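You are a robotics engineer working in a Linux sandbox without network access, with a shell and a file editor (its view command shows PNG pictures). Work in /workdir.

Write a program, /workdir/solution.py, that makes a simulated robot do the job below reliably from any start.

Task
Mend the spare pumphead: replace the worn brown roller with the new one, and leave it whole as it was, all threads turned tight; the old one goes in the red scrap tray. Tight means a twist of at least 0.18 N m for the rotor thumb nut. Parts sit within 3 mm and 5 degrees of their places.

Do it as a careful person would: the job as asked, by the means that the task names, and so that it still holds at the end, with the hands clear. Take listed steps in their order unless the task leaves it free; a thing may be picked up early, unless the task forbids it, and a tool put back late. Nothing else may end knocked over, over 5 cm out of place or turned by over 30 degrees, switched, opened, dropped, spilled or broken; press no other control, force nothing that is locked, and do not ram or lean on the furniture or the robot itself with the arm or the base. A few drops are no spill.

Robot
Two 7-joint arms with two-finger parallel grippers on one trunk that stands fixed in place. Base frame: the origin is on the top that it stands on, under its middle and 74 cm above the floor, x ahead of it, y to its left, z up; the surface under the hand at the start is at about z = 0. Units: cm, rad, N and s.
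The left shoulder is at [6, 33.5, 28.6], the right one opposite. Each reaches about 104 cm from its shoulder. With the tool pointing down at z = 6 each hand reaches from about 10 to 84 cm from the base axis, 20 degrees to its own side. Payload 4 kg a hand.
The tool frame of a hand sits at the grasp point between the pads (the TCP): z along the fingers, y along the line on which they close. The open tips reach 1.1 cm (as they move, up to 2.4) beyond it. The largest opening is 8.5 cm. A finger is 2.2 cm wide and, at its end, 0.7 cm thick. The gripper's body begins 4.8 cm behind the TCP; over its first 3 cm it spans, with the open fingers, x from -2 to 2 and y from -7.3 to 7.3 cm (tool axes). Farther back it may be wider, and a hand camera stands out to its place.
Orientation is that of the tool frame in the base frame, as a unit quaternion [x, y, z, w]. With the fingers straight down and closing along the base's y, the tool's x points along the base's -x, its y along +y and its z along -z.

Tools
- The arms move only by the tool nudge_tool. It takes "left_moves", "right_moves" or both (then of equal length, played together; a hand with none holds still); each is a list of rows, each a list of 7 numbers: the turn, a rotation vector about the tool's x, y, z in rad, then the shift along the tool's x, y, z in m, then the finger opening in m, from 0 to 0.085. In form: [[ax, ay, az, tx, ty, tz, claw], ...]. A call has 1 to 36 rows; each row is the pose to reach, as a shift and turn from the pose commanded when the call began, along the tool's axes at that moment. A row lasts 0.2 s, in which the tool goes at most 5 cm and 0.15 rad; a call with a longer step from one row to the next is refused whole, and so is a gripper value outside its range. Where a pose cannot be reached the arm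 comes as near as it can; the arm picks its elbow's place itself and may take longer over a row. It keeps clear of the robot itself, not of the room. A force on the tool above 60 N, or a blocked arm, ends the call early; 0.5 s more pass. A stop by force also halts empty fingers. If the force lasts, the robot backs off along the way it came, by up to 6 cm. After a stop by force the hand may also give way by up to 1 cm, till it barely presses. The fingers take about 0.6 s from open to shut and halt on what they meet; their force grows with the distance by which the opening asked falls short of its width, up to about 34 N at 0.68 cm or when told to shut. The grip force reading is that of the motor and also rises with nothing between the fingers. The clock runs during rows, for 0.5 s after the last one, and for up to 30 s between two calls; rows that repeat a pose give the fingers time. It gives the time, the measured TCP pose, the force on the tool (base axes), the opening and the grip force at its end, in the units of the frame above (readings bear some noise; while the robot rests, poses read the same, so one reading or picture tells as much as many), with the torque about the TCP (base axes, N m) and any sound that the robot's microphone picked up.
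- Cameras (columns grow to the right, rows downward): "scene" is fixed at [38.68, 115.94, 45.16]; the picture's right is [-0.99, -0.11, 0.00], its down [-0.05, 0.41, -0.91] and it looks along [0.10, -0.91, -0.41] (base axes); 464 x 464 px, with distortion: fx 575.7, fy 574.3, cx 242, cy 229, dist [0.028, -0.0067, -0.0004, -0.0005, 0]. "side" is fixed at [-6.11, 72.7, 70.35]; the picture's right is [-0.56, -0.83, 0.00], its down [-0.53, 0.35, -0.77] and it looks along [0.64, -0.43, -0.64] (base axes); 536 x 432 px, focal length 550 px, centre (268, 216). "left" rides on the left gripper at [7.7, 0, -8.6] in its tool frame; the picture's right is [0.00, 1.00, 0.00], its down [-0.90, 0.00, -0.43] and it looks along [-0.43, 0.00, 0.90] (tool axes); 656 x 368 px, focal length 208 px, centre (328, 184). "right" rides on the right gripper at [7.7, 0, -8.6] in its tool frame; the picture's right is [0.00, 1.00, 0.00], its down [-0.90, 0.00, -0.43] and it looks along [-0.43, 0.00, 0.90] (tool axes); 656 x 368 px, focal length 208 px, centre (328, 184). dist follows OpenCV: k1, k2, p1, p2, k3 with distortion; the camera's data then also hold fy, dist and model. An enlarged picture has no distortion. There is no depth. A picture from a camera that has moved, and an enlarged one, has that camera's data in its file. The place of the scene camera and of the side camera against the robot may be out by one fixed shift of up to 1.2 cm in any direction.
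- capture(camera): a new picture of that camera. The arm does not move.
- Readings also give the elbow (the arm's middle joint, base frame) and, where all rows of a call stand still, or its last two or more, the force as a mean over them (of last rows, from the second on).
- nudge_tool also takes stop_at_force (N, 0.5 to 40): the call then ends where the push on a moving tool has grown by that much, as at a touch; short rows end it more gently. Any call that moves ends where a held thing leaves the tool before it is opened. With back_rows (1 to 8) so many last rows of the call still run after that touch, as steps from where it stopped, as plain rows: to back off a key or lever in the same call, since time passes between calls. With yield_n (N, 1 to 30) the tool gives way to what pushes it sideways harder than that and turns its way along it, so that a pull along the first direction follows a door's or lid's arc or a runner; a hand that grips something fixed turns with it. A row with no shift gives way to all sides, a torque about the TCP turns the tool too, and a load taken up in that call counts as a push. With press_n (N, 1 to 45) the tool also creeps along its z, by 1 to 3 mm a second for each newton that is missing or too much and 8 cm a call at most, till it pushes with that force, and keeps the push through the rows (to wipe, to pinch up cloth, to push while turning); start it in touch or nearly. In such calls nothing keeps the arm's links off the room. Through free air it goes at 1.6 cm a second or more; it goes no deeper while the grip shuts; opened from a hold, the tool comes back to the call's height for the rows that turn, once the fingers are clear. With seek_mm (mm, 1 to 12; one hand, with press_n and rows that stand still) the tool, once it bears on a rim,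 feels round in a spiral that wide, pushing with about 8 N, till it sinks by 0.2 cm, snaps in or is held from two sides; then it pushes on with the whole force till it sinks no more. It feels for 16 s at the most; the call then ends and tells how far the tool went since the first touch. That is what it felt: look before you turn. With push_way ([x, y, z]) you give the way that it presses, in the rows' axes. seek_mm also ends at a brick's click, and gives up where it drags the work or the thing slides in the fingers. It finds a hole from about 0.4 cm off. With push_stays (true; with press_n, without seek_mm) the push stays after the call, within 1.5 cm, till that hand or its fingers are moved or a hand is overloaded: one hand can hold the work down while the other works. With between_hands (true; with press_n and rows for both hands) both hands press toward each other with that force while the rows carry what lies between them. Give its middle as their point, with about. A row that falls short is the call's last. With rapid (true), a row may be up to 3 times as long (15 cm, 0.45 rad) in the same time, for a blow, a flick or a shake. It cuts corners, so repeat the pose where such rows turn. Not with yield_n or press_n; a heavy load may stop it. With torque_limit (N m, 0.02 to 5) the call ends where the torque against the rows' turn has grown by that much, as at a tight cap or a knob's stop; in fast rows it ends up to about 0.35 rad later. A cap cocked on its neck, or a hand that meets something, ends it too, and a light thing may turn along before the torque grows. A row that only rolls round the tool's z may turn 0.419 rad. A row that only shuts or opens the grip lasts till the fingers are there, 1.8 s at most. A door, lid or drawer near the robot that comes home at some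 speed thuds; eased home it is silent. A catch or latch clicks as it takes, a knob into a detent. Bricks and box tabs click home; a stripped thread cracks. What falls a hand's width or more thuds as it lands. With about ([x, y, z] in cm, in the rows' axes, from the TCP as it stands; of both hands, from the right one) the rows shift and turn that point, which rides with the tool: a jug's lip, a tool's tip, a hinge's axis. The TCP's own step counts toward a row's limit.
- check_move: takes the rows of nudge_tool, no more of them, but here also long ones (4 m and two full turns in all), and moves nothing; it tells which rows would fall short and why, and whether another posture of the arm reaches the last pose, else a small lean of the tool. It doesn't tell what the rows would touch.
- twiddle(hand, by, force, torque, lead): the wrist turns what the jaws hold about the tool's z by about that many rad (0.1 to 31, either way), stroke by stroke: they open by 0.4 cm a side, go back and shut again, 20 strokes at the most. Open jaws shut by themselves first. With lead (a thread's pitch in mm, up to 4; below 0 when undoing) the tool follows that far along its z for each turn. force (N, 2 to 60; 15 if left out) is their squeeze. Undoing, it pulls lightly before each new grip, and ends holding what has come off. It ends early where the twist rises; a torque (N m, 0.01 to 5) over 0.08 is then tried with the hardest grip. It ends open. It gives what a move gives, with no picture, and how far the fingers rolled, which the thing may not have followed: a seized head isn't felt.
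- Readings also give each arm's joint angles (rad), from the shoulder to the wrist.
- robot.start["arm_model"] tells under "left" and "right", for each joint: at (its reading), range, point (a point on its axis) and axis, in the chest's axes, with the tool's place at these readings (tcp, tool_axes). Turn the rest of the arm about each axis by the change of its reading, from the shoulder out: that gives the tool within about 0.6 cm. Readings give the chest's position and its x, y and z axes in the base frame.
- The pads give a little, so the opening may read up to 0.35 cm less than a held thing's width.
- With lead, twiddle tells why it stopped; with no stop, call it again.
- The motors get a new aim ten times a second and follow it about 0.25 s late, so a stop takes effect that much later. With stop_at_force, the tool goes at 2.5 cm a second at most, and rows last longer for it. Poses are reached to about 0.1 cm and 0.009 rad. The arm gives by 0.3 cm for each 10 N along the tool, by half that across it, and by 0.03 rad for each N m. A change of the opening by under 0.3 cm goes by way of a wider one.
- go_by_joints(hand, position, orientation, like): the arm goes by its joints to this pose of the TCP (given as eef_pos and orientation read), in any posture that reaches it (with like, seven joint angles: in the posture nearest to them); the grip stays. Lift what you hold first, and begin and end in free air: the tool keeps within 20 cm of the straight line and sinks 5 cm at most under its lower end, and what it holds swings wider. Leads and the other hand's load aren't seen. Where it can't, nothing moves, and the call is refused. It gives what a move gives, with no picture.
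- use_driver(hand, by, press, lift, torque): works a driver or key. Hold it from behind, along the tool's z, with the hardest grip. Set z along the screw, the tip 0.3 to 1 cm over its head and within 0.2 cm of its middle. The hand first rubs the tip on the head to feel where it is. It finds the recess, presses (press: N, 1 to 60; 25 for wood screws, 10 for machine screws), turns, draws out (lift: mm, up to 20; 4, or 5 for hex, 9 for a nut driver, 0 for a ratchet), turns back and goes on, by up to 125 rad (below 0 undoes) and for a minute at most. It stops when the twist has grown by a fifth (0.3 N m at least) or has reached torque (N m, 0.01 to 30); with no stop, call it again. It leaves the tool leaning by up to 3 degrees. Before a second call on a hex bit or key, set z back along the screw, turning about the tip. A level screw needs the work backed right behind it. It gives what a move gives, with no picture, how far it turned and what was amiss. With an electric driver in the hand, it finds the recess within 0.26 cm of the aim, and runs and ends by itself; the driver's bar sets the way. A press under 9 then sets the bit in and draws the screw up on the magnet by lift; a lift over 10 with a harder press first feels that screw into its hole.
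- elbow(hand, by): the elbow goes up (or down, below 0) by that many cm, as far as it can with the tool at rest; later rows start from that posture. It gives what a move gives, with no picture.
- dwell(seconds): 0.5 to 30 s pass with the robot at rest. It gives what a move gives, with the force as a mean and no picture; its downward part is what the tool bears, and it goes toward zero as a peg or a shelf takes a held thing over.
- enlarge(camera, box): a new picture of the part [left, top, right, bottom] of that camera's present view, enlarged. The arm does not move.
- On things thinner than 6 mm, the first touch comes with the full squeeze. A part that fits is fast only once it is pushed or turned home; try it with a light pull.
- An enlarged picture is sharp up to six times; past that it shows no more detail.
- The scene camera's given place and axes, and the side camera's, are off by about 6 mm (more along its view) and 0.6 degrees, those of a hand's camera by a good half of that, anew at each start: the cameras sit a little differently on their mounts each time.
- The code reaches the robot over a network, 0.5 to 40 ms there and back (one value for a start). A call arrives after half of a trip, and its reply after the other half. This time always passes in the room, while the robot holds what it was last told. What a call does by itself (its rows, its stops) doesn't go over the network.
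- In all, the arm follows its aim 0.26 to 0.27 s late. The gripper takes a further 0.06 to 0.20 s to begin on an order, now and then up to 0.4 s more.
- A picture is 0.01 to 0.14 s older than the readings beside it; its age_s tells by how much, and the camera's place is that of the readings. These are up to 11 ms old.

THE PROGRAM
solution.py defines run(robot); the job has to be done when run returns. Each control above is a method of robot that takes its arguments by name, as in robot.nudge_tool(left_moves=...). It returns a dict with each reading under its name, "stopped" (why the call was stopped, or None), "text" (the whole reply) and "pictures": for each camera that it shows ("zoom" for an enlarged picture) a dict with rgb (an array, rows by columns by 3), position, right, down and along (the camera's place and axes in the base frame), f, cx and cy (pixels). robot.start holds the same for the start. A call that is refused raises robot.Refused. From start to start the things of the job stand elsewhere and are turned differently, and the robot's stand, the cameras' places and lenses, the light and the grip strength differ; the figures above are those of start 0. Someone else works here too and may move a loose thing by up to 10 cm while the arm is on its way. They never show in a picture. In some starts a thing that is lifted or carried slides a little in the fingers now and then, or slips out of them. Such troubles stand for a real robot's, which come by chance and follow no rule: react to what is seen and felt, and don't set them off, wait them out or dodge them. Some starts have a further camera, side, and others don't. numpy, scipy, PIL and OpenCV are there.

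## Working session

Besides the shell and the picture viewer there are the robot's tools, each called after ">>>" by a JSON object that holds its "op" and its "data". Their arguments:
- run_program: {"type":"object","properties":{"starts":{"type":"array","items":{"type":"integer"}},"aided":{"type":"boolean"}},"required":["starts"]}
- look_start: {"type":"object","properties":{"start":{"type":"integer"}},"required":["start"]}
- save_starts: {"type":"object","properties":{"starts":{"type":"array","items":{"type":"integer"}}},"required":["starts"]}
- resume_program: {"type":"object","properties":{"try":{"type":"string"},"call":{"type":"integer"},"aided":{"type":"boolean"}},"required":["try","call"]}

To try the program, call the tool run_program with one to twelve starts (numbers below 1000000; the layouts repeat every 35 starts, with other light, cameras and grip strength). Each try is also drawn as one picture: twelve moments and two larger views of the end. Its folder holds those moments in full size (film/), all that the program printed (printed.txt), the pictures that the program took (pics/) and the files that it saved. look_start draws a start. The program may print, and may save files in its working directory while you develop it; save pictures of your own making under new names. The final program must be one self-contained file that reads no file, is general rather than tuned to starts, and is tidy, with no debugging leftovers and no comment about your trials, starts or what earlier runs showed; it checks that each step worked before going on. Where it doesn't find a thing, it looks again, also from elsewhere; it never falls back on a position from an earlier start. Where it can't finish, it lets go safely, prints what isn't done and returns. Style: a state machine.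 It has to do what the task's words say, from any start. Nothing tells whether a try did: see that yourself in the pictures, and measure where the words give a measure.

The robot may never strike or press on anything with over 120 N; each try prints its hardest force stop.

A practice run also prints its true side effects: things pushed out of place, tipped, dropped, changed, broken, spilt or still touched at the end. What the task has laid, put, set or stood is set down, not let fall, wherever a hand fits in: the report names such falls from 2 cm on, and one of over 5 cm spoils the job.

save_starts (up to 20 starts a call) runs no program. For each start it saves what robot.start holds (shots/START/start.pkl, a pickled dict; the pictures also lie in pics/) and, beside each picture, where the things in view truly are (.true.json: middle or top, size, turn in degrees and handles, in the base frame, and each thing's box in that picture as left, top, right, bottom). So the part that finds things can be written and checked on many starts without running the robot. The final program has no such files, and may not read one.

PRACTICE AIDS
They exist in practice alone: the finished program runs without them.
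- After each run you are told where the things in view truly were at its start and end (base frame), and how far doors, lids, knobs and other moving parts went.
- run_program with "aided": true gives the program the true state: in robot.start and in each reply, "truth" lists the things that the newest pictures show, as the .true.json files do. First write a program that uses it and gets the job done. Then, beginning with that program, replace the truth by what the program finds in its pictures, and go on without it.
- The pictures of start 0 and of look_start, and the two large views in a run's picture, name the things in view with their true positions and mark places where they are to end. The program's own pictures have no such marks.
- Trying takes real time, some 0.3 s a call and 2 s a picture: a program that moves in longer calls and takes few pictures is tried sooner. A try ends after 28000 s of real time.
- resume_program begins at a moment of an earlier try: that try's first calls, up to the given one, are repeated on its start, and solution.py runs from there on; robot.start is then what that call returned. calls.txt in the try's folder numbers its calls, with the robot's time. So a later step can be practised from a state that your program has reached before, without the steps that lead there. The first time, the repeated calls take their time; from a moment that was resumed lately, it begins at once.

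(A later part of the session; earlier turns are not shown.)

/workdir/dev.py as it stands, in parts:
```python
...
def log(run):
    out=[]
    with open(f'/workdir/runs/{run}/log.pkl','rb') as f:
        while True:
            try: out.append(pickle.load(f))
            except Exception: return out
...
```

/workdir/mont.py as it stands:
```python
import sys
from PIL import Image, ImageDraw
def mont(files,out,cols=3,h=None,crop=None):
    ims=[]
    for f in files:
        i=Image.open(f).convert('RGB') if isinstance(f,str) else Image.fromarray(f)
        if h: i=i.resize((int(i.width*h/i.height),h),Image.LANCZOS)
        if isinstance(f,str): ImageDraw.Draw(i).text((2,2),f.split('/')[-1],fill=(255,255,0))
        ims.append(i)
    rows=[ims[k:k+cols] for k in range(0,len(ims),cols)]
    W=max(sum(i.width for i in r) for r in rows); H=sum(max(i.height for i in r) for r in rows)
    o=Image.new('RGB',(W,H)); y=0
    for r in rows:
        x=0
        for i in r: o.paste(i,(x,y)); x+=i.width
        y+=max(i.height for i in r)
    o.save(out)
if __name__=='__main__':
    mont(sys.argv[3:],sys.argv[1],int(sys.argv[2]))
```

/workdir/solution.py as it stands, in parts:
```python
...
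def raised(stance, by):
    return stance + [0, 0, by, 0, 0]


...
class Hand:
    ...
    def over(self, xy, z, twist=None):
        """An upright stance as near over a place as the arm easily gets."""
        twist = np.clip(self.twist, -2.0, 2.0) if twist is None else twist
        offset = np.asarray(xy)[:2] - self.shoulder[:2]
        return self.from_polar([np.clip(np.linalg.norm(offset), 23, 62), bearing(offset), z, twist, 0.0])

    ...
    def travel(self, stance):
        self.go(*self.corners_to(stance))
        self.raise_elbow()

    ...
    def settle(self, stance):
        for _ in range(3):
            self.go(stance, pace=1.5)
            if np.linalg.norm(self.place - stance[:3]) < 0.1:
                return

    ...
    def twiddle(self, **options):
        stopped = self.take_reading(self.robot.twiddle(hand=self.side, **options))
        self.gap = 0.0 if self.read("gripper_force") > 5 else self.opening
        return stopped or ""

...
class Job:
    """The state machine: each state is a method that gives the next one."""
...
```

>>> {"op": "run_program", "data": {"starts": [114,105,108], "aided": true}}

```text
start 114: the program ran to its end; ended at 648 s after 256 calls; force stops 0; side effects: mh nut is still touched; picture: runs/027_start114/film.png
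truly, at the start (base frame, cm): spare pumphead middle [32.8, -33.1, 4.2], turned 74.0 degrees; new roller middle [36.5, -17.9, 1.2], turned 85.0 degrees; white roller middle [32.3, -31.1, 4.7], turned 74.0 degrees; white roller middle [31.3, -34.6, 4.7], turned 74.0 degrees; rotor disc middle [32.8, -33.1, 6.3], turned 74.0 degrees; brass collar middle [32.8, -33.1, 7.2], turned 74.0 degrees; rotor thumb nut middle [32.8, -33.1, 8.6], turned 74.0 degrees; clear rotor cover middle [32.8, -33.1, 7.6], turned 74.0 degrees; worn brown roller middle [34.8, -33.7, 4.7], turned 74.0 degrees; red scrap tray top [51.7, -19.9, 0.4], turned -8.0 degrees; green spares tray middle [27.4, -3.6, 0.6], turned 106.0 degrees; red scrap tray middle [51.7, -19.9, 1.4], turned -8.0 degrees
truly, at the end (base frame, cm): spare pumphead middle [32.8, -33.1, 4.2], turned 74.0 degrees; new roller middle [34.8, -33.7, 4.7], turned 56.0 degrees; white roller middle [32.2, -31.1, 4.7], turned 74.0 degrees; white roller middle [31.2, -34.6, 4.7], turned 74.0 degrees; rotor disc middle [32.8, -33.2, 6.3], turned 74.0 degrees; brass collar middle [32.7, -33.1, 7.2], turned 74.0 degrees; rotor thumb nut middle [32.8, -33.1, 8.6], turned 60.0 degrees; clear rotor cover middle [51.4, -39.5, 4.6], turned 59.0 degrees; worn brown roller middle [51.5, -20.2, 1.6], turned 89.0 degrees; red scrap tray top [51.7, -19.9, 0.4], turned -8.0 degrees; red scrap tray middle [51.7, -19.9, 1.4], turned -8.0 degrees; green spares tray middle [27.4, -3.6, 0.6], turned 106.0 degrees; flow frame middle [45.0, -52.6, -14.6], turned 135.0 degrees; plate board middle [31.8, -57.3, -15.7], turned 135.0 degrees
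cover: set aside
thumb nut: set aside
collar: set aside
disc: set aside
worn roller: put in the scrap tray
new roller: mounted
disc: mounted
collar: mounted
thumb nut: mounted
shut Tz 0.01 j7 0.227 w 2.61 nut [56.0] head [74.0]
undo Tz -0.11 j7 0.23 w 2.61 nut [56.0] head [74.0]
undo Tz -0.18 j7 0.237 w 2.61 nut [56.0] head [74.0]
undo Tz -0.1 j7 0.236 w 2.61 nut [57.0] head [74.0]
undo Tz -0.11 j7 0.258 w 2.61 nut [57.0] head [74.0]
undo Tz -0.05 j7 0.265 w 2.61 nut [57.0] head [74.0]
undo Tz -0.16 j7 0.276 w 2.56 nut [58.0] head [74.0]
undo Tz -0.16 j7 0.278 w 2.56 nut [58.0] head [74.0]
undo Tz -0.21 j7 0.305 w 2.56 nut [58.0] head [74.0]
undo Tz 0.02 j7 0.307 w 2.56 nut [58.0] head [74.0]
undo Tz -0.15 j7 0.321 w 2.56 nut [59.0] head [74.0]
undo Tz -0.06 j7 0.33 w 2.56 nut [59.0] head [74.0]
undo Tz -0.07 j7 0.337 w 2.56 nut [59.0] head [74.0]
undo Tz -0.08 j7 0.349 w 2.56 nut [59.0] head [74.0]
undo Tz -0.14 j7 0.356 w 2.56 nut [60.0] head [74.0]

start 105: the program ran to its end; ended at 639 s after 245 calls; force stops 0; side effects: mh nut is still touched; picture: runs/027_start105/film.png
truly, at the start (base frame, cm): spare pumphead middle [43.0, 36.7, 4.2], turned -175.0 degrees; new roller middle [36.0, 21.8, 1.2], turned 67.0 degrees; white roller middle [41.3, 35.5, 4.7], turned -175.0 degrees; white roller middle [44.9, 35.8, 4.7], turned -175.0 degrees; rotor disc middle [43.0, 36.7, 6.3], turned -175.0 degrees; brass collar middle [43.0, 36.7, 7.2], turned -175.0 degrees; rotor thumb nut middle [43.0, 36.7, 8.6], turned -175.0 degrees; clear rotor cover middle [43.0, 36.7, 7.6], turned -175.0 degrees; worn brown roller middle [42.9, 38.8, 4.7], turned -175.0 degrees; red scrap tray top [61.9, 60.6, 0.4], turned -157.0 degrees; red scrap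 tray middle [61.9, 60.6, 1.4], turned -157.0 degrees; green spares tray middle [24.4, 30.9, 0.6], turned -137.0 degrees
truly, at the end (base frame, cm): spare pumphead middle [43.0, 36.7, 4.2], turned -175.0 degrees; new roller middle [42.8, 38.8, 4.7], turned 108.0 degrees; white roller middle [41.3, 35.5, 4.7], turned -175.0 degrees; white roller middle [44.9, 35.8, 4.7], turned -175.0 degrees; rotor disc middle [43.1, 36.7, 6.3], turned -175.0 degrees; brass collar middle [43.0, 36.7, 7.2], turned 177.0 degrees; rotor thumb nut middle [43.0, 36.7, 8.6], turned -131.0 degrees; clear rotor cover middle [40.1, 56.0, 4.6], turned -145.0 degrees; worn brown roller middle [61.6, 60.3, 1.6], turned -145.0 degrees; red scrap tray top [61.9, 60.6, 0.4], turned -157.0 degrees; green spares tray middle [24.4, 30.9, 0.6], turned -137.0 degrees; red scrap tray middle [61.9, 60.6, 1.4], turned -157.0 degrees
cover: set aside
thumb nut: set aside
collar: set aside
disc: set aside
worn roller: put in the scrap tray
new roller: mounted
disc: mounted
collar: mounted
thumb nut: mounted
shut Tz 0.0 j7 -0.054 w 2.6 nut [-140.0] head [-175.0]
undo Tz 0.05 j7 -0.058 w 2.6 nut [-139.0] head [-175.0]
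undo Tz -0.17 j7 -0.07 w 2.6 nut [-138.0] head [-175.0]
undo Tz -0.15 j7 -0.077 w 2.6 nut [-138.0] head [-175.0]
undo Tz -0.17 j7 -0.084 w 2.6 nut [-137.0] head [-175.0]
undo Tz -0.18 j7 -0.098 w 2.6 nut [-136.0] head [-175.0]
undo Tz -0.1 j7 -0.106 w 2.6 nut [-136.0] head [-175.0]
undo Tz 0.07 j7 -0.108 w 2.6 nut [-135.0] head [-175.0]
undo Tz 0.0 j7 -0.127 w 2.6 nut [-134.0] head [-175.0]
undo Tz -0.11 j7 -0.134 w 2.6 nut [-134.0] head [-175.0]
undo Tz -0.06 j7 -0.14 w 2.6 nut [-133.0] head [-175.0]
undo Tz -0.04 j7 -0.155 w 2.6 nut [-133.0] head [-175.0]
undo Tz -0.17 j7 -0.162 w 2.6 nut [-132.0] head [-175.0]
undo Tz -0.12 j7 -0.173 w 2.6 nut [-131.0] head [-175.0]
undo Tz 0.06 j7 -0.18 w 2.6 nut [-131.0] head [-175.0]

start 108: the program ran to its end; ended at 644 s after 252 calls; force stops 0; side effects: mh nut is still touched; picture: runs/027_start108/film.png
truly, at the start (base frame, cm): spare pumphead middle [49.0, -34.7, 4.2], turned -174.0 degrees; new roller middle [33.8, -26.4, 1.2], turned 78.0 degrees; white roller middle [47.3, -36.0, 4.7], turned -174.0 degrees; white roller middle [50.9, -35.6, 4.7], turned -174.0 degrees; rotor disc middle [49.0, -34.7, 6.3], turned -174.0 degrees; brass collar middle [49.0, -34.7, 7.2], turned -174.0 degrees; rotor thumb nut middle [49.0, -34.7, 8.6], turned -174.0 degrees; clear rotor cover middle [49.0, -34.7, 7.6], turned -174.0 degrees; worn brown roller middle [48.8, -32.7, 4.7], turned -174.0 degrees; red scrap tray top [61.6, -52.2, 0.4], turned 104.0 degrees; red scrap tray middle [61.6, -52.2, 1.4], turned 104.0 degrees; green spares tray middle [35.1, -12.1, 0.6], turned 126.0 degrees
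truly, at the end (base frame, cm): spare pumphead middle [49.0, -34.8, 4.2], turned -174.0 degrees; new roller middle [48.8, -32.7, 4.7], turned 53.0 degrees; white roller middle [47.3, -36.0, 4.7], turned -174.0 degrees; white roller middle [50.9, -35.6, 4.7], turned -174.0 degrees; rotor disc middle [49.0, -34.8, 6.3], turned -174.0 degrees; brass collar middle [49.0, -34.8, 7.2], turned -173.0 degrees; rotor thumb nut middle [49.0, -34.8, 8.6], turned -157.0 degrees; clear rotor cover middle [41.1, -53.0, 4.6], turned 152.0 degrees; worn brown roller middle [61.1, -52.1, 1.6], turned 172.0 degrees; red scrap tray top [61.6, -52.2, 0.4], turned 104.0 degrees; red scrap tray middle [61.6, -52.2, 1.4], turned 104.0 degrees; green spares tray middle [35.1, -12.1, 0.6], turned 126.0 degrees
cover: set aside
thumb nut: set aside
collar: set aside
disc: set aside
worn roller: put in the scrap tray
new roller: mounted
disc: mounted
collar: mounted
thumb nut: mounted
shut Tz 0.14 j7 0.052 w 2.49 nut [-164.0] head [-174.0]
undo Tz -0.21 j7 0.056 w 2.49 nut [-164.0] head [-174.0]
undo Tz -0.18 j7 0.063 w 2.49 nut [-164.0] head [-174.0]
undo Tz -0.14 j7 0.07 w 2.49 nut [-164.0] head [-174.0]
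undo Tz -0.04 j7 0.086 w 2.49 nut [-163.0] head [-174.0]
undo Tz -0.25 j7 0.098 w 2.49 nut [-163.0] head [-174.0]
undo Tz -0.14 j7 0.106 w 2.49 nut [-162.0] head [-174.0]
undo Tz -0.05 j7 0.12 w 2.49 nut [-161.0] head [-174.0]
undo Tz 0.05 j7 0.127 w 2.49 nut [-161.0] head [-174.0]
undo Tz 0.03 j7 0.134 w 2.49 nut [-160.0] head [-174.0]
undo Tz -0.12 j7 0.143 w 2.49 nut [-160.0] head [-174.0]
undo Tz -0.1 j7 0.154 w 2.49 nut [-159.0] head [-174.0]
undo Tz 0.04 j7 0.164 w 2.49 nut [-158.0] head [-174.0]
undo Tz -0.01 j7 0.171 w 2.49 nut [-158.0] head [-174.0]
undo Tz 0.16 j7 0.182 w 2.49 nut [-157.0] head [-174.0]
```

```bash
cd /workdir && grep -h "torque asked" runs/025_*/notes.txt | cut -c1-200 | head -3; python - <<'E'
from dev import *
L=log('025_start114')
for i in (57,60,63,221,224):
    n,kw,r=L[i]; print(i,n,kw,r['text'][:900].replace('\n',' | '),'\n')
E
cat src/[a-h]_*.py > solution.py && cat >> solution.py <<'E'


def run(robot):
    job = Job(robot)
    job.steps = job.steps[:1]
    def probe():
        hand, nut = job.hand, job.bench.nut
        side = hand.side
        stance = hand.over(job.bench.head, nut.seat + nut.grip, 0.0)
        stance[:2] = job.bench.head[:2]
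        hand.gap = 4.1
        hand.travel(stance)
        hand.settle(raised(stance, 4.0)); hand.settle(stance)
        def move(a, n=2, **k):
            return robot.nudge_tool(**{side + '_moves': [[0, 0, a * (j + 1) / n, 0, 0, 0, 0.0] for j in range(n)]}, **k)
        def show(tag, r):
            ts = [r[side + '_torque'][2]] + [robot.dwell(seconds=0.5)[side + '_torque'][2] for _ in range(3)]
            t = {x['name']: x for x in robot.capture(camera=side).get('truth', []) if 'centre' in x}
            yaw = lambda n: [v for k, v in t.get(n, {}).items() if 'turn' in k or 'yaw' in k]
            print(tag, ts, 'j7', r[side + '_joint angles'][6], 'nut', yaw('rotor thumb nut'), 'head', yaw('spare pumphead'), r.get('heard', ''), (r['stopped'] or '')[:40])
        show('shut', move(0.0))
        for k in range(14):
            show('undo', move(-0.08))
        for k in range(14):
            show('do', move(0.08))
        for k in range(3):
            show('undo', move(-0.4, 4))
        for torque in (0.18, 0.26, 0.34):
            r = robot.twiddle(hand=side, by=10, lead=1.0, force=25, torque=torque)
            show(f'twiddle {torque}', r)
        show('shut', move(0.0))
        for k in range(10):
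            show('do', move(0.08))
    job.finish = probe
    job.run()
E
python -m py_compile solution.py
```

```text
 243  657.0   twiddle {'by': 31, 'lead': 1.0, 'force': 25, 'torque': 0.26} [38.15, -9.53, 10.47] F [-0.1, 0.8, -0.5] w 3.90 j7 -0.96 15.60  the twist at the wrist rose to the torque asked for
 244  663.4   twiddle {'by': 31, 'lead': 1.0, 'force': 25, 'torque': 0.26} [39.38, -10.36, 10.28] F [0.7, 0.0, -0.1] w 3.88 j7 -1.10 16.04  the twist at the wrist rose to the torque asked for
 262  661.3   twiddle {'by': 31, 'lead': 1.0, 'force': 25, 'torque': 0.26} [37.37, 32.37, 10.48] F [-0.4, 0.1, 0.5] w 3.78 j7 0.73 15.32  the twist at the wrist rose to the torque asked for
57 twiddle {'hand': 'right', 'by': -31, 'lead': -1.0, 'force': 25, 'torque': 0.6} time: 138.5 | left_eef_pos: [42.85, -11.81, 84.87] | left_orientation: [0.691, -0.327, 0.583, 0.275] | left_ft_force: [-0.1, 0.1, 0.0] | left_mean force: [-0.07, -0.1, -0.22] | left_torque: [0.02, 0.0, 0.01] | left_gripper_width: 8.54 | left_gripper_force: 0.0 | left_joint angles: [0.703, 0.075, -0.208, 0.826, 0.04, 0.84, -0.016] | left_elbow: [8.64, 31.47, 70.8] | right_eef_pos: [32.77, -33.14, 10.74] | right_orientation: [-0.504, 0.864, -0.004, 0.0] | right_ft_force: [1.4, -0.1, -1.2] | right_mean force: [-0.09, 0.04, 0.0] | right_torque: [0.0, 0.03, 0.02] | right_gripper_width: 3.84 | right_gripper_force: 0.1 | right_joint angles: [-0.935, 0.768, -1.417, 2.332, 1.002, 0.965, 3.049] | right_elbow: [22.03, -56.79, 59.41] | chest position: [-0.0, 0.0, 28.58] | chest axes: [[1.0, 0.0, 0.0], [0.0, 1.0, 0.0], [0.0, 0.0, 1.0]] | fingers rolled: -14.835 | strokes: 5 

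60 twiddle {'hand': 'right', 'by': -31, 'lead': -1.0, 'force': 25, 'torque': 0.6} time: 210.9 | left_eef_pos: [42.85, -11.81, 84.87] | left_orientation: [0.691, -0.327, 0.583, 0.275] | left_ft_force: [0.2, 0.3, -0.8] | left_mean force: [-0.06, 0.19, 0.05] | left_torque: [0.02, 0.01, 0.02] | left_gripper_width: 8.54 | left_gripper_force: 0.0 | left_joint angles: [0.703, 0.075, -0.208, 0.826, 0.04, 0.84, -0.016] | left_elbow: [8.64, 31.47, 70.8] | right_eef_pos: [32.79, -33.04, 11.03] | right_orientation: [-0.504, 0.864, -0.006, -0.001] | right_ft_force: [0.0, -0.3, 0.1] | right_mean force: [0.02, -0.01, -0.07] | right_torque: [0.0, -0.01, 0.0] | right_gripper_width: 3.89 | right_gripper_force: 0.1 | right_joint angles: [-0.934, 0.744, -1.408, 2.33, 0.981, 0.951, 3.065] | right_elbow: [21.61, -55.89, 59.98] | chest position: [-0.0, 0.0, 28.58] | chest axes: [[1.0, 0.0, 0.0], [0.0, 1.0, 0.0], [0.0, 0.0, 1.0]] | fingers rolled: -14.835 | strokes: 5 

63 twiddle {'hand': 'right', 'by': -31, 'lead': -1.0, 'force': 25, 'torque': 0.6} time: 265.0 | left_eef_pos: [42.84, -11.81, 84.87] | left_orientation: [0.691, -0.327, 0.583, 0.275] | left_ft_force: [0.1, -0.8, 0.3] | left_torque: [-0.02, -0.01, 0.0] | left_gripper_width: 8.54 | left_gripper_force: 0.1 | left_joint angles: [0.703, 0.075, -0.209, 0.826, 0.04, 0.84, -0.016] | left_elbow: [8.64, 31.47, 70.8] | right_eef_pos: [32.72, -33.25, 11.58] | right_orientation: [-0.508, 0.862, -0.002, 0.0] | right_ft_force: [-0.8, 0.0, 0.1] | right_torque: [0.0, -0.03, 0.0] | right_gripper_width: 2.56 | right_gripper_force: 33.1 | right_joint angles: [-0.967, 0.831, -1.515, 2.32, 1.011, 1.061, 3.023] | right_elbow: [22.2, -58.8, 57.39] | chest position: [-0.0, 0.0, 28.58] | chest axes: [[1.0, 0.0, 0.0], [0.0, 1.0, 0.0], [0.0, 0.0, 1.0]] | fingers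 rolled: -11.694 | strokes: 4 | stopped: it has come off its thread and is still held 

221 twiddle {'hand': 'right', 'by': 31, 'lead': 1.0, 'force': 25, 'torque': 0.26} time: 559.1 | left_eef_pos: [42.84, -11.81, 84.87] | left_orientation: [0.691, -0.327, 0.583, 0.275] | left_ft_force: [-0.1, 0.2, -0.2] | left_mean force: [0.06, 0.12, 0.01] | left_torque: [0.02, -0.02, -0.02] | left_gripper_width: 8.54 | left_gripper_force: 0.1 | left_joint angles: [0.702, 0.075, -0.211, 0.826, 0.04, 0.84, -0.016] | left_elbow: [8.75, 31.52, 70.61] | right_eef_pos: [32.8, -33.22, 10.72] | right_orientation: [0.515, 0.857, 0.006, 0.001] | right_ft_force: [0.4, 0.1, 0.1] | right_mean force: [0.07, -0.09, -0.14] | right_torque: [-0.01, -0.05, 0.05] | right_gripper_width: 3.89 | right_gripper_force: 0.1 | right_joint angles: [0.991, 0.696, 1.517, 2.391, -0.923, 0.951, -3.061] | right_elbow: [21.85, -10.77, 60.34] | chest position: [-0.0, 0.0, 28.58] | chest axes: [[1.0, 0.0, 0.0], [0.0, 1.0, 0.0], [0.0, 0.0, 1.0]] | fingers rolled: 17.977 | strokes: 6 

224 twiddle {'hand': 'right', 'by': 31, 'lead': 1.0, 'force': 25, 'torque': 0.26} time: 641.3 | left_eef_pos: [42.85, -11.81, 84.87] | left_orientation: [0.691, -0.327, 0.583, 0.275] | left_ft_force: [-0.3, 0.3, 0.0] | left_mean force: [0.0, -0.17, 0.15] | left_torque: [-0.03, -0.05, 0.02] | left_gripper_width: 8.54 | left_gripper_force: 0.0 | left_joint angles: [0.702, 0.075, -0.211, 0.826, 0.04, 0.84, -0.016] | left_elbow: [8.82, 31.5, 70.49] | right_eef_pos: [32.82, -33.16, 10.34] | right_orientation: [0.891, -0.453, -0.006, 0.005] | right_ft_force: [0.0, 0.4, 0.1] | right_mean force: [0.22, 0.12, -0.07] | right_torque: [0.03, 0.01, -0.04] | right_gripper_width: 3.8 | right_gripper_force: 0.1 | right_joint angles: [0.417, 0.311, 0.524, 2.361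, -0.293, 0.541, -0.599] | right_elbow: [18.58, -28.04, 68.42] | chest position: [-0.0, 0.0, 28.58] | chest axes: [[1.0, 0.0, 0.0], [0.0, 1.0, 0.0], [0.0, 0.0, 1.0]] | fingers rolled: 15.481 | strokes: 7 | stopped: the twist at the wrist rose to the torque asked for 
```

>>> {"op": "run_program", "data": {"starts": [114,105], "aided": true}}

```text
start 114: the program ran to its end; ended at 294 s after 278 calls; force stops 0; side effects: mh nut is still touched; picture: runs/028_start114/film.png
truly, at the start (base frame, cm): spare pumphead middle [32.8, -33.1, 4.2], turned 74.0 degrees; new roller middle [36.5, -17.9, 1.2], turned 85.0 degrees; white roller middle [32.3, -31.1, 4.7], turned 74.0 degrees; white roller middle [31.3, -34.6, 4.7], turned 74.0 degrees; rotor disc middle [32.8, -33.1, 6.3], turned 74.0 degrees; brass collar middle [32.8, -33.1, 7.2], turned 74.0 degrees; rotor thumb nut middle [32.8, -33.1, 8.6], turned 74.0 degrees; clear rotor cover middle [32.8, -33.1, 7.6], turned 74.0 degrees; worn brown roller middle [34.8, -33.7, 4.7], turned 74.0 degrees; red scrap tray top [51.7, -19.9, 0.4], turned -8.0 degrees; green spares tray middle [27.4, -3.6, 0.6], turned 106.0 degrees; red scrap tray middle [51.7, -19.9, 1.4], turned -8.0 degrees
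truly, at the end (base frame, cm): spare pumphead middle [32.7, -33.2, 4.2], turned 73.0 degrees; new roller middle [36.5, -17.9, 1.2], turned 85.0 degrees; white roller middle [32.3, -31.2, 4.7], turned 73.0 degrees; white roller middle [31.2, -34.7, 4.7], turned 73.0 degrees; rotor disc middle [32.7, -33.2, 6.3], turned 73.0 degrees; brass collar middle [32.7, -33.2, 7.2], turned 73.0 degrees; rotor thumb nut middle [32.7, -33.2, 8.6], turned 23.0 degrees; clear rotor cover middle [51.4, -39.5, 4.6], turned 59.0 degrees; worn brown roller middle [34.7, -33.8, 4.7], turned 73.0 degrees; red scrap tray top [51.7, -19.9, 0.4], turned -8.0 degrees; red scrap tray middle [51.7, -19.9, 1.4], turned -8.0 degrees; green spares tray middle [27.4, -3.6, 0.6], turned 106.0 degrees; flow frame middle [45.0, -52.6, -14.6], turned 135.0 degrees; plate board middle [31.8, -57.3, -15.7], turned 135.0 degrees
1, -0.01] j7 0.857 nut [116.0] head [74.0]  
undo [0.0, -0.02, -0.03, 0.01] j7 0.92 nut [120.0] head [74.0]  
undo [-0.03, -0.01, 0.01, 0.0] j7 0.986 nut [125.0] head [74.0]  
undo [-0.04, -0.01, -0.01, -0.03] j7 1.061 nut [130.0] head [74.0]  
undo [-0.02, 0.0, -0.02, -0.02] j7 1.129 nut [134.0] head [74.0]  
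undo [-0.02, 0.0, -0.01, 0.03] j7 1.178 nut [138.0] head [74.0]  
do [0.0, 0.03, 0.01, 0.0] j7 1.126 nut [134.0] head [74.0]  
do [0.0, 0.0, 0.03, 0.0] j7 1.056 nut [129.0] head [74.0]  
do [-0.06, -0.05, -0.03, -0.07] j7 0.988 nut [125.0] head [74.0]  
do [-0.01, 0.01, -0.03, 0.02] j7 0.927 nut [121.0] head [74.0]  
do [0.03, 0.02, 0.01, 0.0] j7 0.859 nut [116.0] head [74.0]  
do [0.02, -0.02, 0.02, -0.03] j7 0.794 nut [111.0] head [74.0]  
do [-0.04, -0.03, -0.01, -0.04] j7 0.724 nut [107.0] head [74.0]  
do [-0.01, -0.02, 0.06, -0.04] j7 0.654 nut [102.0] head [74.0]  
do [0.02, 0.01, 0.05, 0.0] j7 0.576 nut [97.0] head [74.0]  
do [0.07, 0.03, 0.0, 0.01] j7 0.513 nut [93.0] head [74.0]  
do [0.02, 0.01, 0.01, 0.02] j7 0.443 nut [89.0] head [74.0]  
do [0.05, 0.01, -0.01, 0.02] j7 0.377 nut [84.0] head [74.0]  
do [0.05, 0.06, 0.02, 0.03] j7 0.311 nut [79.0] head [74.0]  
do [0.04, 0.05, 0.03, 0.05] j7 0.267 nut [75.0] head [74.0]  
undo [-0.04, -0.04, 0.02, 0.02] j7 0.583 nut [98.0] head [74.0]  
undo [0.03, 0.01, 0.03, 0.0] j7 0.916 nut [121.0] head [74.0]  
undo [-0.02, 0.0, 0.01, -0.01] j7 1.243 nut [144.0] head [74.0]  
twiddle 0.18 [0.01, -0.04, 0.0, 0.02] j7 0.002 nut [59.0] head [74.0]  the twist at the wrist rose to the torqu
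twiddle 0.26 [-0.02, -0.02, 0.03, -0.03] j7 -0.133 nut [49.0] head [74.0]  the twist at the wrist rose to the torqu
twiddle 0.34 [-0.01, -0.01, 0.02, 0.03] j7 -0.342 nut [36.0] head [74.0]  the twist at the wrist rose to the torqu
shut [-0.07, -0.06, -0.1, -0.02] j7 -0.344 nut [36.0] head [74.0]  
do [0.43, 0.25, 0.19, 0.18] j7 -0.396 nut [34.0] head [74.0]  
do [0.42, 0.14, 0.05, 0.18] j7 -0.457 nut [30.0] head [74.0]  
do [0.55, 0.16, 0.12, 0.08] j7 -0.518 nut [27.0] head [74.0]  
do [0.43, 0.26, 0.17, 0.21] j7 -0.595 nut [26.0] head [74.0]  
do [0.31, 0.22, 0.18, 0.26] j7 -0.654 nut [25.0] head [74.0]  
do [0.26, 0.12, 0.09, 0.08] j7 -0.724 nut [25.0] head [74.0]  
do [0.22, 0.15, 0.17, 0.13] j7 -0.794 nut [25.0] head [74.0]  
do [0.2, -0.03, 0.11, 0.05] j7 -0.848 nut [25.0] head [74.0]  
do [0.28, 0.15, 0.26, -0.07] j7 -0.906 nut [25.0] head [74.0]  
do [0.44, 0.37, 0.39, 0.13] j7 -0.977 nut [23.0] head [73.0]

start 105: the program ran to its end; ended at 294 s after 276 calls; force stops 0; side effects: mh nut is still touched; picture: runs/028_start105/film.png
truly, at the start (base frame, cm): spare pumphead middle [43.0, 36.7, 4.2], turned -175.0 degrees; new roller middle [36.0, 21.8, 1.2], turned 67.0 degrees; white roller middle [41.3, 35.5, 4.7], turned -175.0 degrees; white roller middle [44.9, 35.8, 4.7], turned -175.0 degrees; rotor disc middle [43.0, 36.7, 6.3], turned -175.0 degrees; brass collar middle [43.0, 36.7, 7.2], turned -175.0 degrees; rotor thumb nut middle [43.0, 36.7, 8.6], turned -175.0 degrees; clear rotor cover middle [43.0, 36.7, 7.6], turned -175.0 degrees; worn brown roller middle [42.9, 38.8, 4.7], turned -175.0 degrees; red scrap tray top [61.9, 60.6, 0.4], turned -157.0 degrees; red scrap tray middle [61.9, 60.6, 1.4], turned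 -157.0 degrees; green spares tray middle [24.4, 30.9, 0.6], turned -137.0 degrees
truly, at the end (base frame, cm): spare pumphead middle [43.0, 36.7, 4.2], turned -178.0 degrees; new roller middle [36.0, 21.8, 1.2], turned 67.0 degrees; white roller middle [41.2, 35.6, 4.7], turned -178.0 degrees; white roller middle [44.9, 35.8, 4.7], turned -178.0 degrees; rotor disc middle [43.0, 36.7, 6.3], turned -178.0 degrees; brass collar middle [43.0, 36.7, 7.2], turned -178.0 degrees; rotor thumb nut middle [43.0, 36.7, 8.6], turned 136.0 degrees; clear rotor cover middle [62.1, 31.9, 4.6], turned -175.0 degrees; worn brown roller middle [42.9, 38.8, 4.7], turned -178.0 degrees; red scrap tray top [61.9, 60.6, 0.4], turned -157.0 degrees; green spares tray middle [24.4, 30.9, 0.6], turned -137.0 degrees; red scrap tray middle [61.9, 60.6, 1.4], turned -157.0 degrees
3, 0.0, 0.01, 0.02] j7 -0.648 nut [-126.0] head [-175.0]  
undo [-0.01, 0.01, -0.04, 0.03] j7 -0.716 nut [-121.0] head [-175.0]  
undo [0.0, -0.03, 0.01, 0.02] j7 -0.782 nut [-117.0] head [-175.0]  
undo [-0.02, 0.01, 0.01, 0.03] j7 -0.848 nut [-112.0] head [-175.0]  
do [0.0, 0.03, -0.02, 0.03] j7 -0.778 nut [-117.0] head [-175.0]  
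do [0.01, 0.05, 0.01, 0.08] j7 -0.717 nut [-121.0] head [-175.0]  
do [0.04, -0.04, 0.01, -0.02] j7 -0.656 nut [-126.0] head [-175.0]  
do [0.01, 0.03, 0.02, 0.02] j7 -0.586 nut [-131.0] head [-175.0]  
do [0.01, -0.01, -0.02, 0.02] j7 -0.522 nut [-135.0] head [-175.0]  
do [0.01, 0.0, -0.01, -0.01] j7 -0.463 nut [-140.0] head [-175.0]  
do [-0.02, -0.02, 0.01, 0.01] j7 -0.394 nut [-144.0] head [-175.0]  
do [-0.01, -0.02, -0.05, -0.02] j7 -0.33 nut [-149.0] head [-175.0]  
do [0.04, -0.06, -0.03, 0.0] j7 -0.271 nut [-153.0] head [-175.0]  
do [0.03, 0.01, 0.02, 0.0] j7 -0.204 nut [-158.0] head [-175.0]  
do [0.01, 0.0, -0.01, 0.03] j7 -0.141 nut [-163.0] head [-175.0]  
do [0.02, 0.02, 0.08, -0.03] j7 -0.077 nut [-167.0] head [-175.0]  
do [0.08, 0.05, 0.04, 0.03] j7 -0.014 nut [-172.0] head [-175.0]  
do [0.03, 0.06, 0.03, 0.06] j7 0.051 nut [-176.0] head [-175.0]  
undo [-0.03, -0.07, -0.01, -0.03] j7 -0.265 nut [-154.0] head [-175.0]  
undo [-0.01, -0.02, 0.0, -0.02] j7 -0.585 nut [-131.0] head [-175.0]  
undo [-0.02, -0.04, -0.01, 0.04] j7 -0.913 nut [-108.0] head [-175.0]  
twiddle 0.18 [-0.03, 0.0, -0.01, -0.01] j7 0.295 nut [165.0] head [-175.0]  the twist at the wrist rose to the torqu
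twiddle 0.26 [0.01, -0.01, -0.06, 0.03] j7 0.351 nut [154.0] head [-175.0]  the twist at the wrist rose to the torqu
twiddle 0.34 [0.02, 0.03, 0.0, -0.01] j7 0.456 nut [144.0] head [-175.0]  the twist at the wrist rose to the torqu
shut [0.12, 0.16, -0.08, -0.05] j7 0.456 nut [144.0] head [-175.0]  
do [0.47, 0.28, 0.22, 0.1] j7 0.504 nut [142.0] head [-175.0]  
do [0.44, 0.18, 0.27, 0.28] j7 0.569 nut [141.0] head [-175.0]  
do [0.19, 0.23, -0.01, 0.14] j7 0.639 nut [141.0] head [-175.0]  
do [0.31, 0.19, 0.14, 0.08] j7 0.693 nut [141.0] head [-175.0]  
do [0.24, 0.01, 0.03, -0.05] j7 0.763 nut [140.0] head [-175.0]  
do [0.18, -0.02, 0.0, 0.09] j7 0.827 nut [140.0] head [-175.0]  
do [0.19, 0.22, 0.0, -0.06] j7 0.89 nut [140.0] head [-175.0]  
do [0.45, 0.21, 0.16, 0.06] j7 0.949 nut [139.0] head [-175.0]  
do [0.36, 0.18, 0.18, 0.28] j7 1.012 nut [138.0] head [-176.0]  
do [0.33, 0.2, 0.09, 0.25] j7 1.077 nut [136.0] head [-178.0]
```

```bash
cd /workdir && head -8 runs/028_start114/printed.txt; head -8 runs/028_start105/printed.txt
cat src/[a-h]_*.py > solution.py && cat >> solution.py <<'E'


def run(robot):
    job = Job(robot)
    job.steps = job.steps[:-1]
    def probe():
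        hand, nut = job.hand, job.bench.nut
        side = hand.side
        stance = hand.over(job.bench.head, nut.seat + nut.grip, 0.0)
        stance[:2] = job.bench.head[:2]
        hand.settle(raised(stance, 4.0)); hand.settle(stance)
        def move(a, n=2, **k):
            return robot.nudge_tool(**{side + '_moves': [[0, 0, a * (j + 1) / n, 0, 0, 0, 0.0] for j in range(n)]}, **k)
        def yaw():
            t = {x['name']: x for x in robot.capture(camera=side).get('truth', []) if 'centre' in x}
            y = lambda n: [v for k, v in t.get(n, {}).items() if 'turn' in k or 'yaw' in k][0]
            return round((y('rotor thumb nut') - y('spare pumphead')) % 360)
        move(0.0); move(0.0); out = [('start', yaw())]
        r = move(0.08); out.append(('do', r[side + '_torque'][2], yaw()))
        for k in range(12):
            r = move(-0.08); out.append((r[side + '_torque'][2], yaw()))
        print(out)
    job.finish = probe
    job.run()
E
python -m py_compile solution.py
```

```text
cover: set aside
shut [0.0, 0.02, 0.01, 0.01] j7 0.246 nut [74.0] head [74.0]  
undo [-0.07, -0.05, -0.05, -0.04] j7 0.312 nut [79.0] head [74.0]  
undo [-0.07, -0.05, -0.03, -0.07] j7 0.375 nut [83.0] head [74.0]  
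undo [-0.02, -0.04, -0.06, 0.0] j7 0.44 nut [88.0] head [74.0]  
undo [-0.02, 0.03, -0.02, 0.04] j7 0.527 nut [93.0] head [74.0]  
undo [-0.08, -0.04, -0.01, -0.01] j7 0.592 nut [97.0] head [74.0]  
undo [-0.03, -0.02, 0.0, -0.01] j7 0.651 nut [102.0] head [74.0]  
cover: set aside
shut [-0.01, 0.02, 0.0, -0.02] j7 0.049 nut [-175.0] head [-175.0]  
undo [-0.01, 0.06, -0.01, 0.01] j7 -0.012 nut [-171.0] head [-175.0]  
undo [0.01, -0.04, 0.0, 0.03] j7 -0.077 nut [-166.0] head [-175.0]  
undo [-0.02, -0.01, -0.01, -0.02] j7 -0.14 nut [-162.0] head [-175.0]  
undo [-0.03, 0.04, -0.01, 0.04] j7 -0.202 nut [-157.0] head [-175.0]  
undo [-0.03, 0.0, 0.0, 0.0] j7 -0.269 nut [-153.0] head [-175.0]  
undo [0.05, -0.01, -0.03, -0.05] j7 -0.33 nut [-149.0] head [-175.0]  
```

>>> {"op": "run_program", "data": {"starts": [114,105,108,115,116,117], "aided": true}}

```text
start 114: the program ran to its end; ended at 664 s after 266 calls; force stops 0; side effects: mh nut is still touched; picture: runs/029_start114/film.png
truly, at the start (base frame, cm): spare pumphead middle [32.8, -33.1, 4.2], turned 74.0 degrees; new roller middle [36.5, -17.9, 1.2], turned 85.0 degrees; white roller middle [32.3, -31.1, 4.7], turned 74.0 degrees; white roller middle [31.3, -34.6, 4.7], turned 74.0 degrees; rotor disc middle [32.8, -33.1, 6.3], turned 74.0 degrees; brass collar middle [32.8, -33.1, 7.2], turned 74.0 degrees; rotor thumb nut middle [32.8, -33.1, 8.6], turned 74.0 degrees; clear rotor cover middle [32.8, -33.1, 7.6], turned 74.0 degrees; worn brown roller middle [34.8, -33.7, 4.7], turned 74.0 degrees; red scrap tray top [51.7, -19.9, 0.4], turned -8.0 degrees; green spares tray middle [27.4, -3.6, 0.6], turned 106.0 degrees; red scrap tray middle [51.7, -19.9, 1.4],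 turned -8.0 degrees
truly, at the end (base frame, cm): spare pumphead middle [32.7, -33.1, 4.2], turned 74.0 degrees; new roller middle [34.8, -33.7, 4.7], turned 56.0 degrees; white roller middle [32.2, -31.1, 4.7], turned 74.0 degrees; white roller middle [31.2, -34.6, 4.7], turned 74.0 degrees; rotor disc middle [32.7, -33.2, 6.3], turned 74.0 degrees; brass collar middle [32.7, -33.1, 7.2], turned 74.0 degrees; rotor thumb nut middle [32.7, -33.1, 8.6], turned 95.0 degrees; clear rotor cover middle [51.5, -39.6, 4.6], turned 59.0 degrees; worn brown roller middle [51.4, -20.1, 1.6], turned 89.0 degrees; red scrap tray top [51.7, -19.9, 0.4], turned -8.0 degrees; red scrap tray middle [51.7, -19.9, 1.4], turned -8.0 degrees; green spares tray middle [27.4, -3.6, 0.6], turned 106.0 degrees; flow frame middle [45.0, -52.6, -14.6], turned 135.0 degrees; plate board middle [31.8, -57.3, -15.7], turned 135.0 degrees
cover: set aside
thumb nut: set aside
collar: set aside
disc: set aside
worn roller: put in the scrap tray
new roller: mounted
disc: mounted
collar: mounted
thumb nut: mounted
[('start', 340), ('do', 0.35, 336), (-0.18, 336), (-0.23, 336), (-0.16, 340), (-0.21, 344), (-0.18, 349), (-0.08, 353), (-0.09, 358), (-0.03, 3), (-0.06, 7), (-0.02, 12), (-0.05, 16), (-0.06, 21)]

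start 105: the program ran to its end; ended at 692 s after 260 calls; force stops 0; side effects: mh nut is still touched; picture: runs/029_start105/film.png
truly, at the start (base frame, cm): spare pumphead middle [43.0, 36.7, 4.2], turned -175.0 degrees; new roller middle [36.0, 21.8, 1.2], turned 67.0 degrees; white roller middle [41.3, 35.5, 4.7], turned -175.0 degrees; white roller middle [44.9, 35.8, 4.7], turned -175.0 degrees; rotor disc middle [43.0, 36.7, 6.3], turned -175.0 degrees; brass collar middle [43.0, 36.7, 7.2], turned -175.0 degrees; rotor thumb nut middle [43.0, 36.7, 8.6], turned -175.0 degrees; clear rotor cover middle [43.0, 36.7, 7.6], turned -175.0 degrees; worn brown roller middle [42.9, 38.8, 4.7], turned -175.0 degrees; red scrap tray top [61.9, 60.6, 0.4], turned -157.0 degrees; red scrap tray middle [61.9, 60.6, 1.4], turned -157.0 degrees; green spares tray middle [24.4, 30.9, 0.6], turned -137.0 degrees
truly, at the end (base frame, cm): spare pumphead middle [43.0, 36.7, 4.2], turned -175.0 degrees; new roller middle [42.8, 38.8, 4.7], turned 102.0 degrees; white roller middle [41.3, 35.5, 4.7], turned -175.0 degrees; white roller middle [44.8, 35.8, 4.7], turned -175.0 degrees; rotor disc middle [43.0, 36.7, 6.3], turned -175.0 degrees; brass collar middle [42.9, 36.7, 7.2], turned -151.0 degrees; rotor thumb nut middle [43.0, 36.7, 8.6], turned 11.0 degrees; clear rotor cover middle [40.0, 56.0, 4.6], turned -145.0 degrees; worn brown roller middle [61.6, 60.3, 1.6], turned -160.0 degrees; red scrap tray top [61.9, 60.6, 0.4], turned -157.0 degrees; green spares tray middle [24.4, 30.9, 0.6], turned -137.0 degrees; red scrap tray middle [61.9, 60.6, 1.4], turned -157.0 degrees
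cover: set aside
thumb nut: set aside
collar: set aside
disc: set aside
worn roller: put in the scrap tray
new roller: mounted
disc: mounted
collar: mounted
thumb nut: mounted
[('start', 147), ('do', 0.34, 146), (-0.2, 147), (-0.14, 147), (-0.07, 147), (-0.19, 149), (-0.18, 154), (-0.26, 158), (-0.09, 163), (-0.06, 168), (-0.08, 172), (-0.07, 177), (-0.02, 181), (-0.03, 186)]

start 108: the program ran to its end; ended at 646 s after 248 calls; force stops 0; side effects: mh nut is still touched; picture: runs/029_start108/film.png
truly, at the start (base frame, cm): spare pumphead middle [49.0, -34.7, 4.2], turned -174.0 degrees; new roller middle [33.8, -26.4, 1.2], turned 78.0 degrees; white roller middle [47.3, -36.0, 4.7], turned -174.0 degrees; white roller middle [50.9, -35.6, 4.7], turned -174.0 degrees; rotor disc middle [49.0, -34.7, 6.3], turned -174.0 degrees; brass collar middle [49.0, -34.7, 7.2], turned -174.0 degrees; rotor thumb nut middle [49.0, -34.7, 8.6], turned -174.0 degrees; clear rotor cover middle [49.0, -34.7, 7.6], turned -174.0 degrees; worn brown roller middle [48.8, -32.7, 4.7], turned -174.0 degrees; red scrap tray top [61.6, -52.2, 0.4], turned 104.0 degrees; red scrap tray middle [61.6, -52.2, 1.4], turned 104.0 degrees; green spares tray middle [35.1, -12.1, 0.6], turned 126.0 degrees
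truly, at the end (base frame, cm): spare pumphead middle [48.9, -34.8, 4.2], turned -174.0 degrees; new roller middle [48.7, -32.7, 4.7], turned 53.0 degrees; white roller middle [47.3, -36.0, 4.7], turned -174.0 degrees; white roller middle [50.9, -35.6, 4.7], turned -174.0 degrees; rotor disc middle [49.0, -34.7, 6.3], turned -174.0 degrees; brass collar middle [48.9, -34.7, 7.2], turned -174.0 degrees; rotor thumb nut middle [48.9, -34.8, 8.6], turned -117.0 degrees; clear rotor cover middle [41.6, -53.5, 4.6], turned 156.0 degrees; worn brown roller middle [61.2, -52.0, 1.6], turned 171.0 degrees; red scrap tray top [61.6, -52.2, 0.4], turned 104.0 degrees; red scrap tray middle [61.6, -52.2, 1.4], turned 104.0 degrees; green spares tray middle [35.1, -12.1, 0.6], turned 126.0 degrees
cover: set aside
thumb nut: set aside
collar: set aside
disc: set aside
worn roller: put in the scrap tray
new roller: mounted
disc: mounted
collar: mounted
thumb nut: mounted
[('start', 7), ('do', 0.24, 3), (-0.29, 7), (-0.06, 11), (-0.17, 16), (-0.1, 20), (-0.08, 25), (-0.09, 30), (-0.06, 34), (-0.04, 39), (0.02, 43), (0.0, 48), (-0.04, 53), (-0.02, 57)]

start 115: the program ran to its end; ended at 658 s after 257 calls; force stops 0; side effects: mh nut is still touched; picture: runs/029_start115/film.png
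truly, at the start (base frame, cm): spare pumphead middle [50.2, -23.3, 4.2], turned 86.0 degrees; new roller middle [54.0, -3.5, 1.2], turned 94.0 degrees; white roller middle [49.2, -21.4, 4.7], turned 86.0 degrees; white roller middle [49.0, -25.0, 4.7], turned 86.0 degrees; rotor disc middle [50.2, -23.3, 6.3], turned 86.0 degrees; brass collar middle [50.2, -23.3, 7.2], turned 86.0 degrees; rotor thumb nut middle [50.2, -23.3, 8.6], turned 86.0 degrees; clear rotor cover middle [50.2, -23.3, 7.6], turned 86.0 degrees; worn brown roller middle [52.3, -23.4, 4.7], turned 86.0 degrees; red scrap tray top [64.8, -34.7, 0.4], turned 159.0 degrees; green spares tray middle [34.2, -4.8, 0.6], turned 152.0 degrees; red scrap tray middle [64.8, -34.7, 1.4], turned 159.0 degrees
truly, at the end (base frame, cm): spare pumphead middle [50.2, -23.3, 4.2], turned 86.0 degrees; new roller middle [52.3, -23.5, 4.7], turned 75.0 degrees; white roller middle [49.2, -21.4, 4.7], turned 86.0 degrees; white roller middle [49.0, -25.0, 4.7], turned 86.0 degrees; rotor disc middle [50.1, -23.3, 6.3], turned 86.0 degrees; brass collar middle [50.1, -23.3, 7.2], turned 86.0 degrees; rotor thumb nut middle [50.2, -23.3, 8.6], turned -101.0 degrees; clear rotor cover middle [46.3, -42.4, 4.6], turned 56.0 degrees; worn brown roller middle [64.4, -34.7, 1.6], turned 71.0 degrees; red scrap tray top [64.8, -34.7, 0.4], turned 159.0 degrees; red scrap tray middle [64.8, -34.7, 1.4], turned 159.0 degrees; green spares tray middle [34.2, -4.8, 0.6], turned 152.0 degrees
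cover: set aside
thumb nut: set aside
collar: set aside
disc: set aside
worn roller: put in the scrap tray
new roller: mounted
disc: mounted
collar: mounted
thumb nut: mounted
[('start', 126), ('do', 0.24, 122), (-0.26, 123), (-0.21, 127), (-0.11, 132), (-0.1, 137), (-0.08, 141), (-0.03, 146), (-0.09, 150), (-0.06, 155), (0.01, 159), (0.0, 164), (-0.06, 168), (0.0, 173)]

start 116: the program ran to its end; ended at 673 s after 273 calls; force stops 0; side effects: mh nut is still touched; picture: runs/029_start116/film.png
truly, at the start (base frame, cm): spare pumphead middle [44.2, -3.1, 4.2], turned 99.0 degrees; new roller middle [22.9, 11.4, 1.2], turned 20.0 degrees; white roller middle [42.9, -1.4, 4.7], turned 99.0 degrees; white roller middle [43.5, -5.0, 4.7], turned 99.0 degrees; rotor disc middle [44.2, -3.1, 6.3], turned 99.0 degrees; brass collar middle [44.2, -3.1, 7.2], turned 99.0 degrees; rotor thumb nut middle [44.2, -3.1, 8.6], turned 99.0 degrees; clear rotor cover middle [44.2, -3.1, 7.6], turned 99.0 degrees; worn brown roller middle [46.3, -2.8, 4.7], turned 99.0 degrees; red scrap tray top [21.3, -10.4, 0.4], turned 106.0 degrees; green spares tray middle [34.8, 13.5, 0.6], turned 83.0 degrees; red scrap tray middle [21.3, -10.4, 1.4], turned 106.0 degrees
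truly, at the end (base frame, cm): spare pumphead middle [44.2, -3.1, 4.2], turned 99.0 degrees; new roller middle [46.2, -2.7, 4.7], turned -3.0 degrees; white roller middle [42.9, -1.4, 4.7], turned 99.0 degrees; white roller middle [43.4, -5.0, 4.7], turned 99.0 degrees; rotor disc middle [44.1, -3.0, 6.3], turned 99.0 degrees; brass collar middle [44.1, -3.1, 7.2], turned 99.0 degrees; rotor thumb nut middle [44.2, -3.1, 8.6], turned -107.0 degrees; clear rotor cover middle [41.0, -22.4, 4.6], turned 84.0 degrees; worn brown roller middle [21.1, -10.9, 1.6], turned 99.0 degrees; red scrap tray top [21.3, -10.4, 0.4], turned 106.0 degrees; green spares tray middle [34.8, 13.5, 0.6], turned 83.0 degrees; red scrap tray middle [21.3, -10.4, 1.4], turned 106.0 degrees
cover: set aside
thumb nut: set aside
collar: set aside
disc: set aside
worn roller: put in the scrap tray
new roller: mounted
lift: the disc is not in the fingers
disc: mounted
collar: mounted
thumb nut: mounted
[('start', 115), ('do', 0.31, 111), (-0.15, 111), (-0.13, 111), (-0.22, 113), (-0.25, 117), (-0.2, 122), (-0.18, 126), (-0.08, 131), (-0.08, 136), (0.01, 140), (-0.05, 145), (-0.04, 149), (-0.01, 154)]

start 117: the program ran to its end; ended at 653 s after 260 calls; force stops 0; side effects: mh nut is still touched; picture: runs/029_start117/film.png
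truly, at the start (base frame, cm): spare pumphead middle [48.6, -28.8, 4.2], turned 138.0 degrees; new roller middle [35.3, -21.2, 1.2], turned 148.0 degrees; white roller middle [46.6, -28.3, 4.7], turned 138.0 degrees; white roller middle [49.3, -30.8, 4.7], turned 138.0 degrees; rotor disc middle [48.6, -28.8, 6.3], turned 138.0 degrees; brass collar middle [48.6, -28.8, 7.2], turned 138.0 degrees; rotor thumb nut middle [48.6, -28.8, 8.6], turned 138.0 degrees; clear rotor cover middle [48.6, -28.8, 7.6], turned 138.0 degrees; worn brown roller middle [50.1, -27.2, 4.7], turned 138.0 degrees; red scrap tray top [57.8, -44.4, 0.4], turned 111.0 degrees; red scrap tray middle [57.8, -44.4, 1.4], turned 111.0 degrees; green spares tray middle [26.7, -7.7, 0.6], turned 142.0 degrees
truly, at the end (base frame, cm): spare pumphead middle [48.7, -28.8, 4.2], turned 138.0 degrees; new roller middle [50.1, -27.2, 4.7], turned 135.0 degrees; white roller middle [46.6, -28.3, 4.7], turned 138.0 degrees; white roller middle [49.3, -30.8, 4.7], turned 138.0 degrees; rotor disc middle [48.6, -28.8, 6.3], turned 138.0 degrees; brass collar middle [48.6, -28.8, 7.2], turned 124.0 degrees; rotor thumb nut middle [48.7, -28.8, 8.6], turned -106.0 degrees; clear rotor cover middle [37.3, -44.8, 4.6], turned 107.0 degrees; worn brown roller middle [57.6, -44.2, 1.6], turned 123.0 degrees; red scrap tray top [57.8, -44.4, 0.4], turned 111.0 degrees; red scrap tray middle [57.8, -44.4, 1.4], turned 111.0 degrees; green spares tray middle [26.7, -7.7, 0.6], turned 142.0 degrees
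cover: set aside
thumb nut: set aside
set_aside: the collar is not in the fingers
collar: set aside
disc: set aside
worn roller: put in the scrap tray
new roller: mounted
disc: mounted
collar: mounted
thumb nut: mounted
[('start', 67), ('do', 0.29, 63), (-0.19, 65), (-0.19, 70), (-0.1, 74), (-0.12, 79), (-0.06, 84), (-0.05, 88), (-0.06, 93), (-0.03, 97), (-0.01, 102), (0.0, 107), (-0.03, 111), (0.02, 116)]
```

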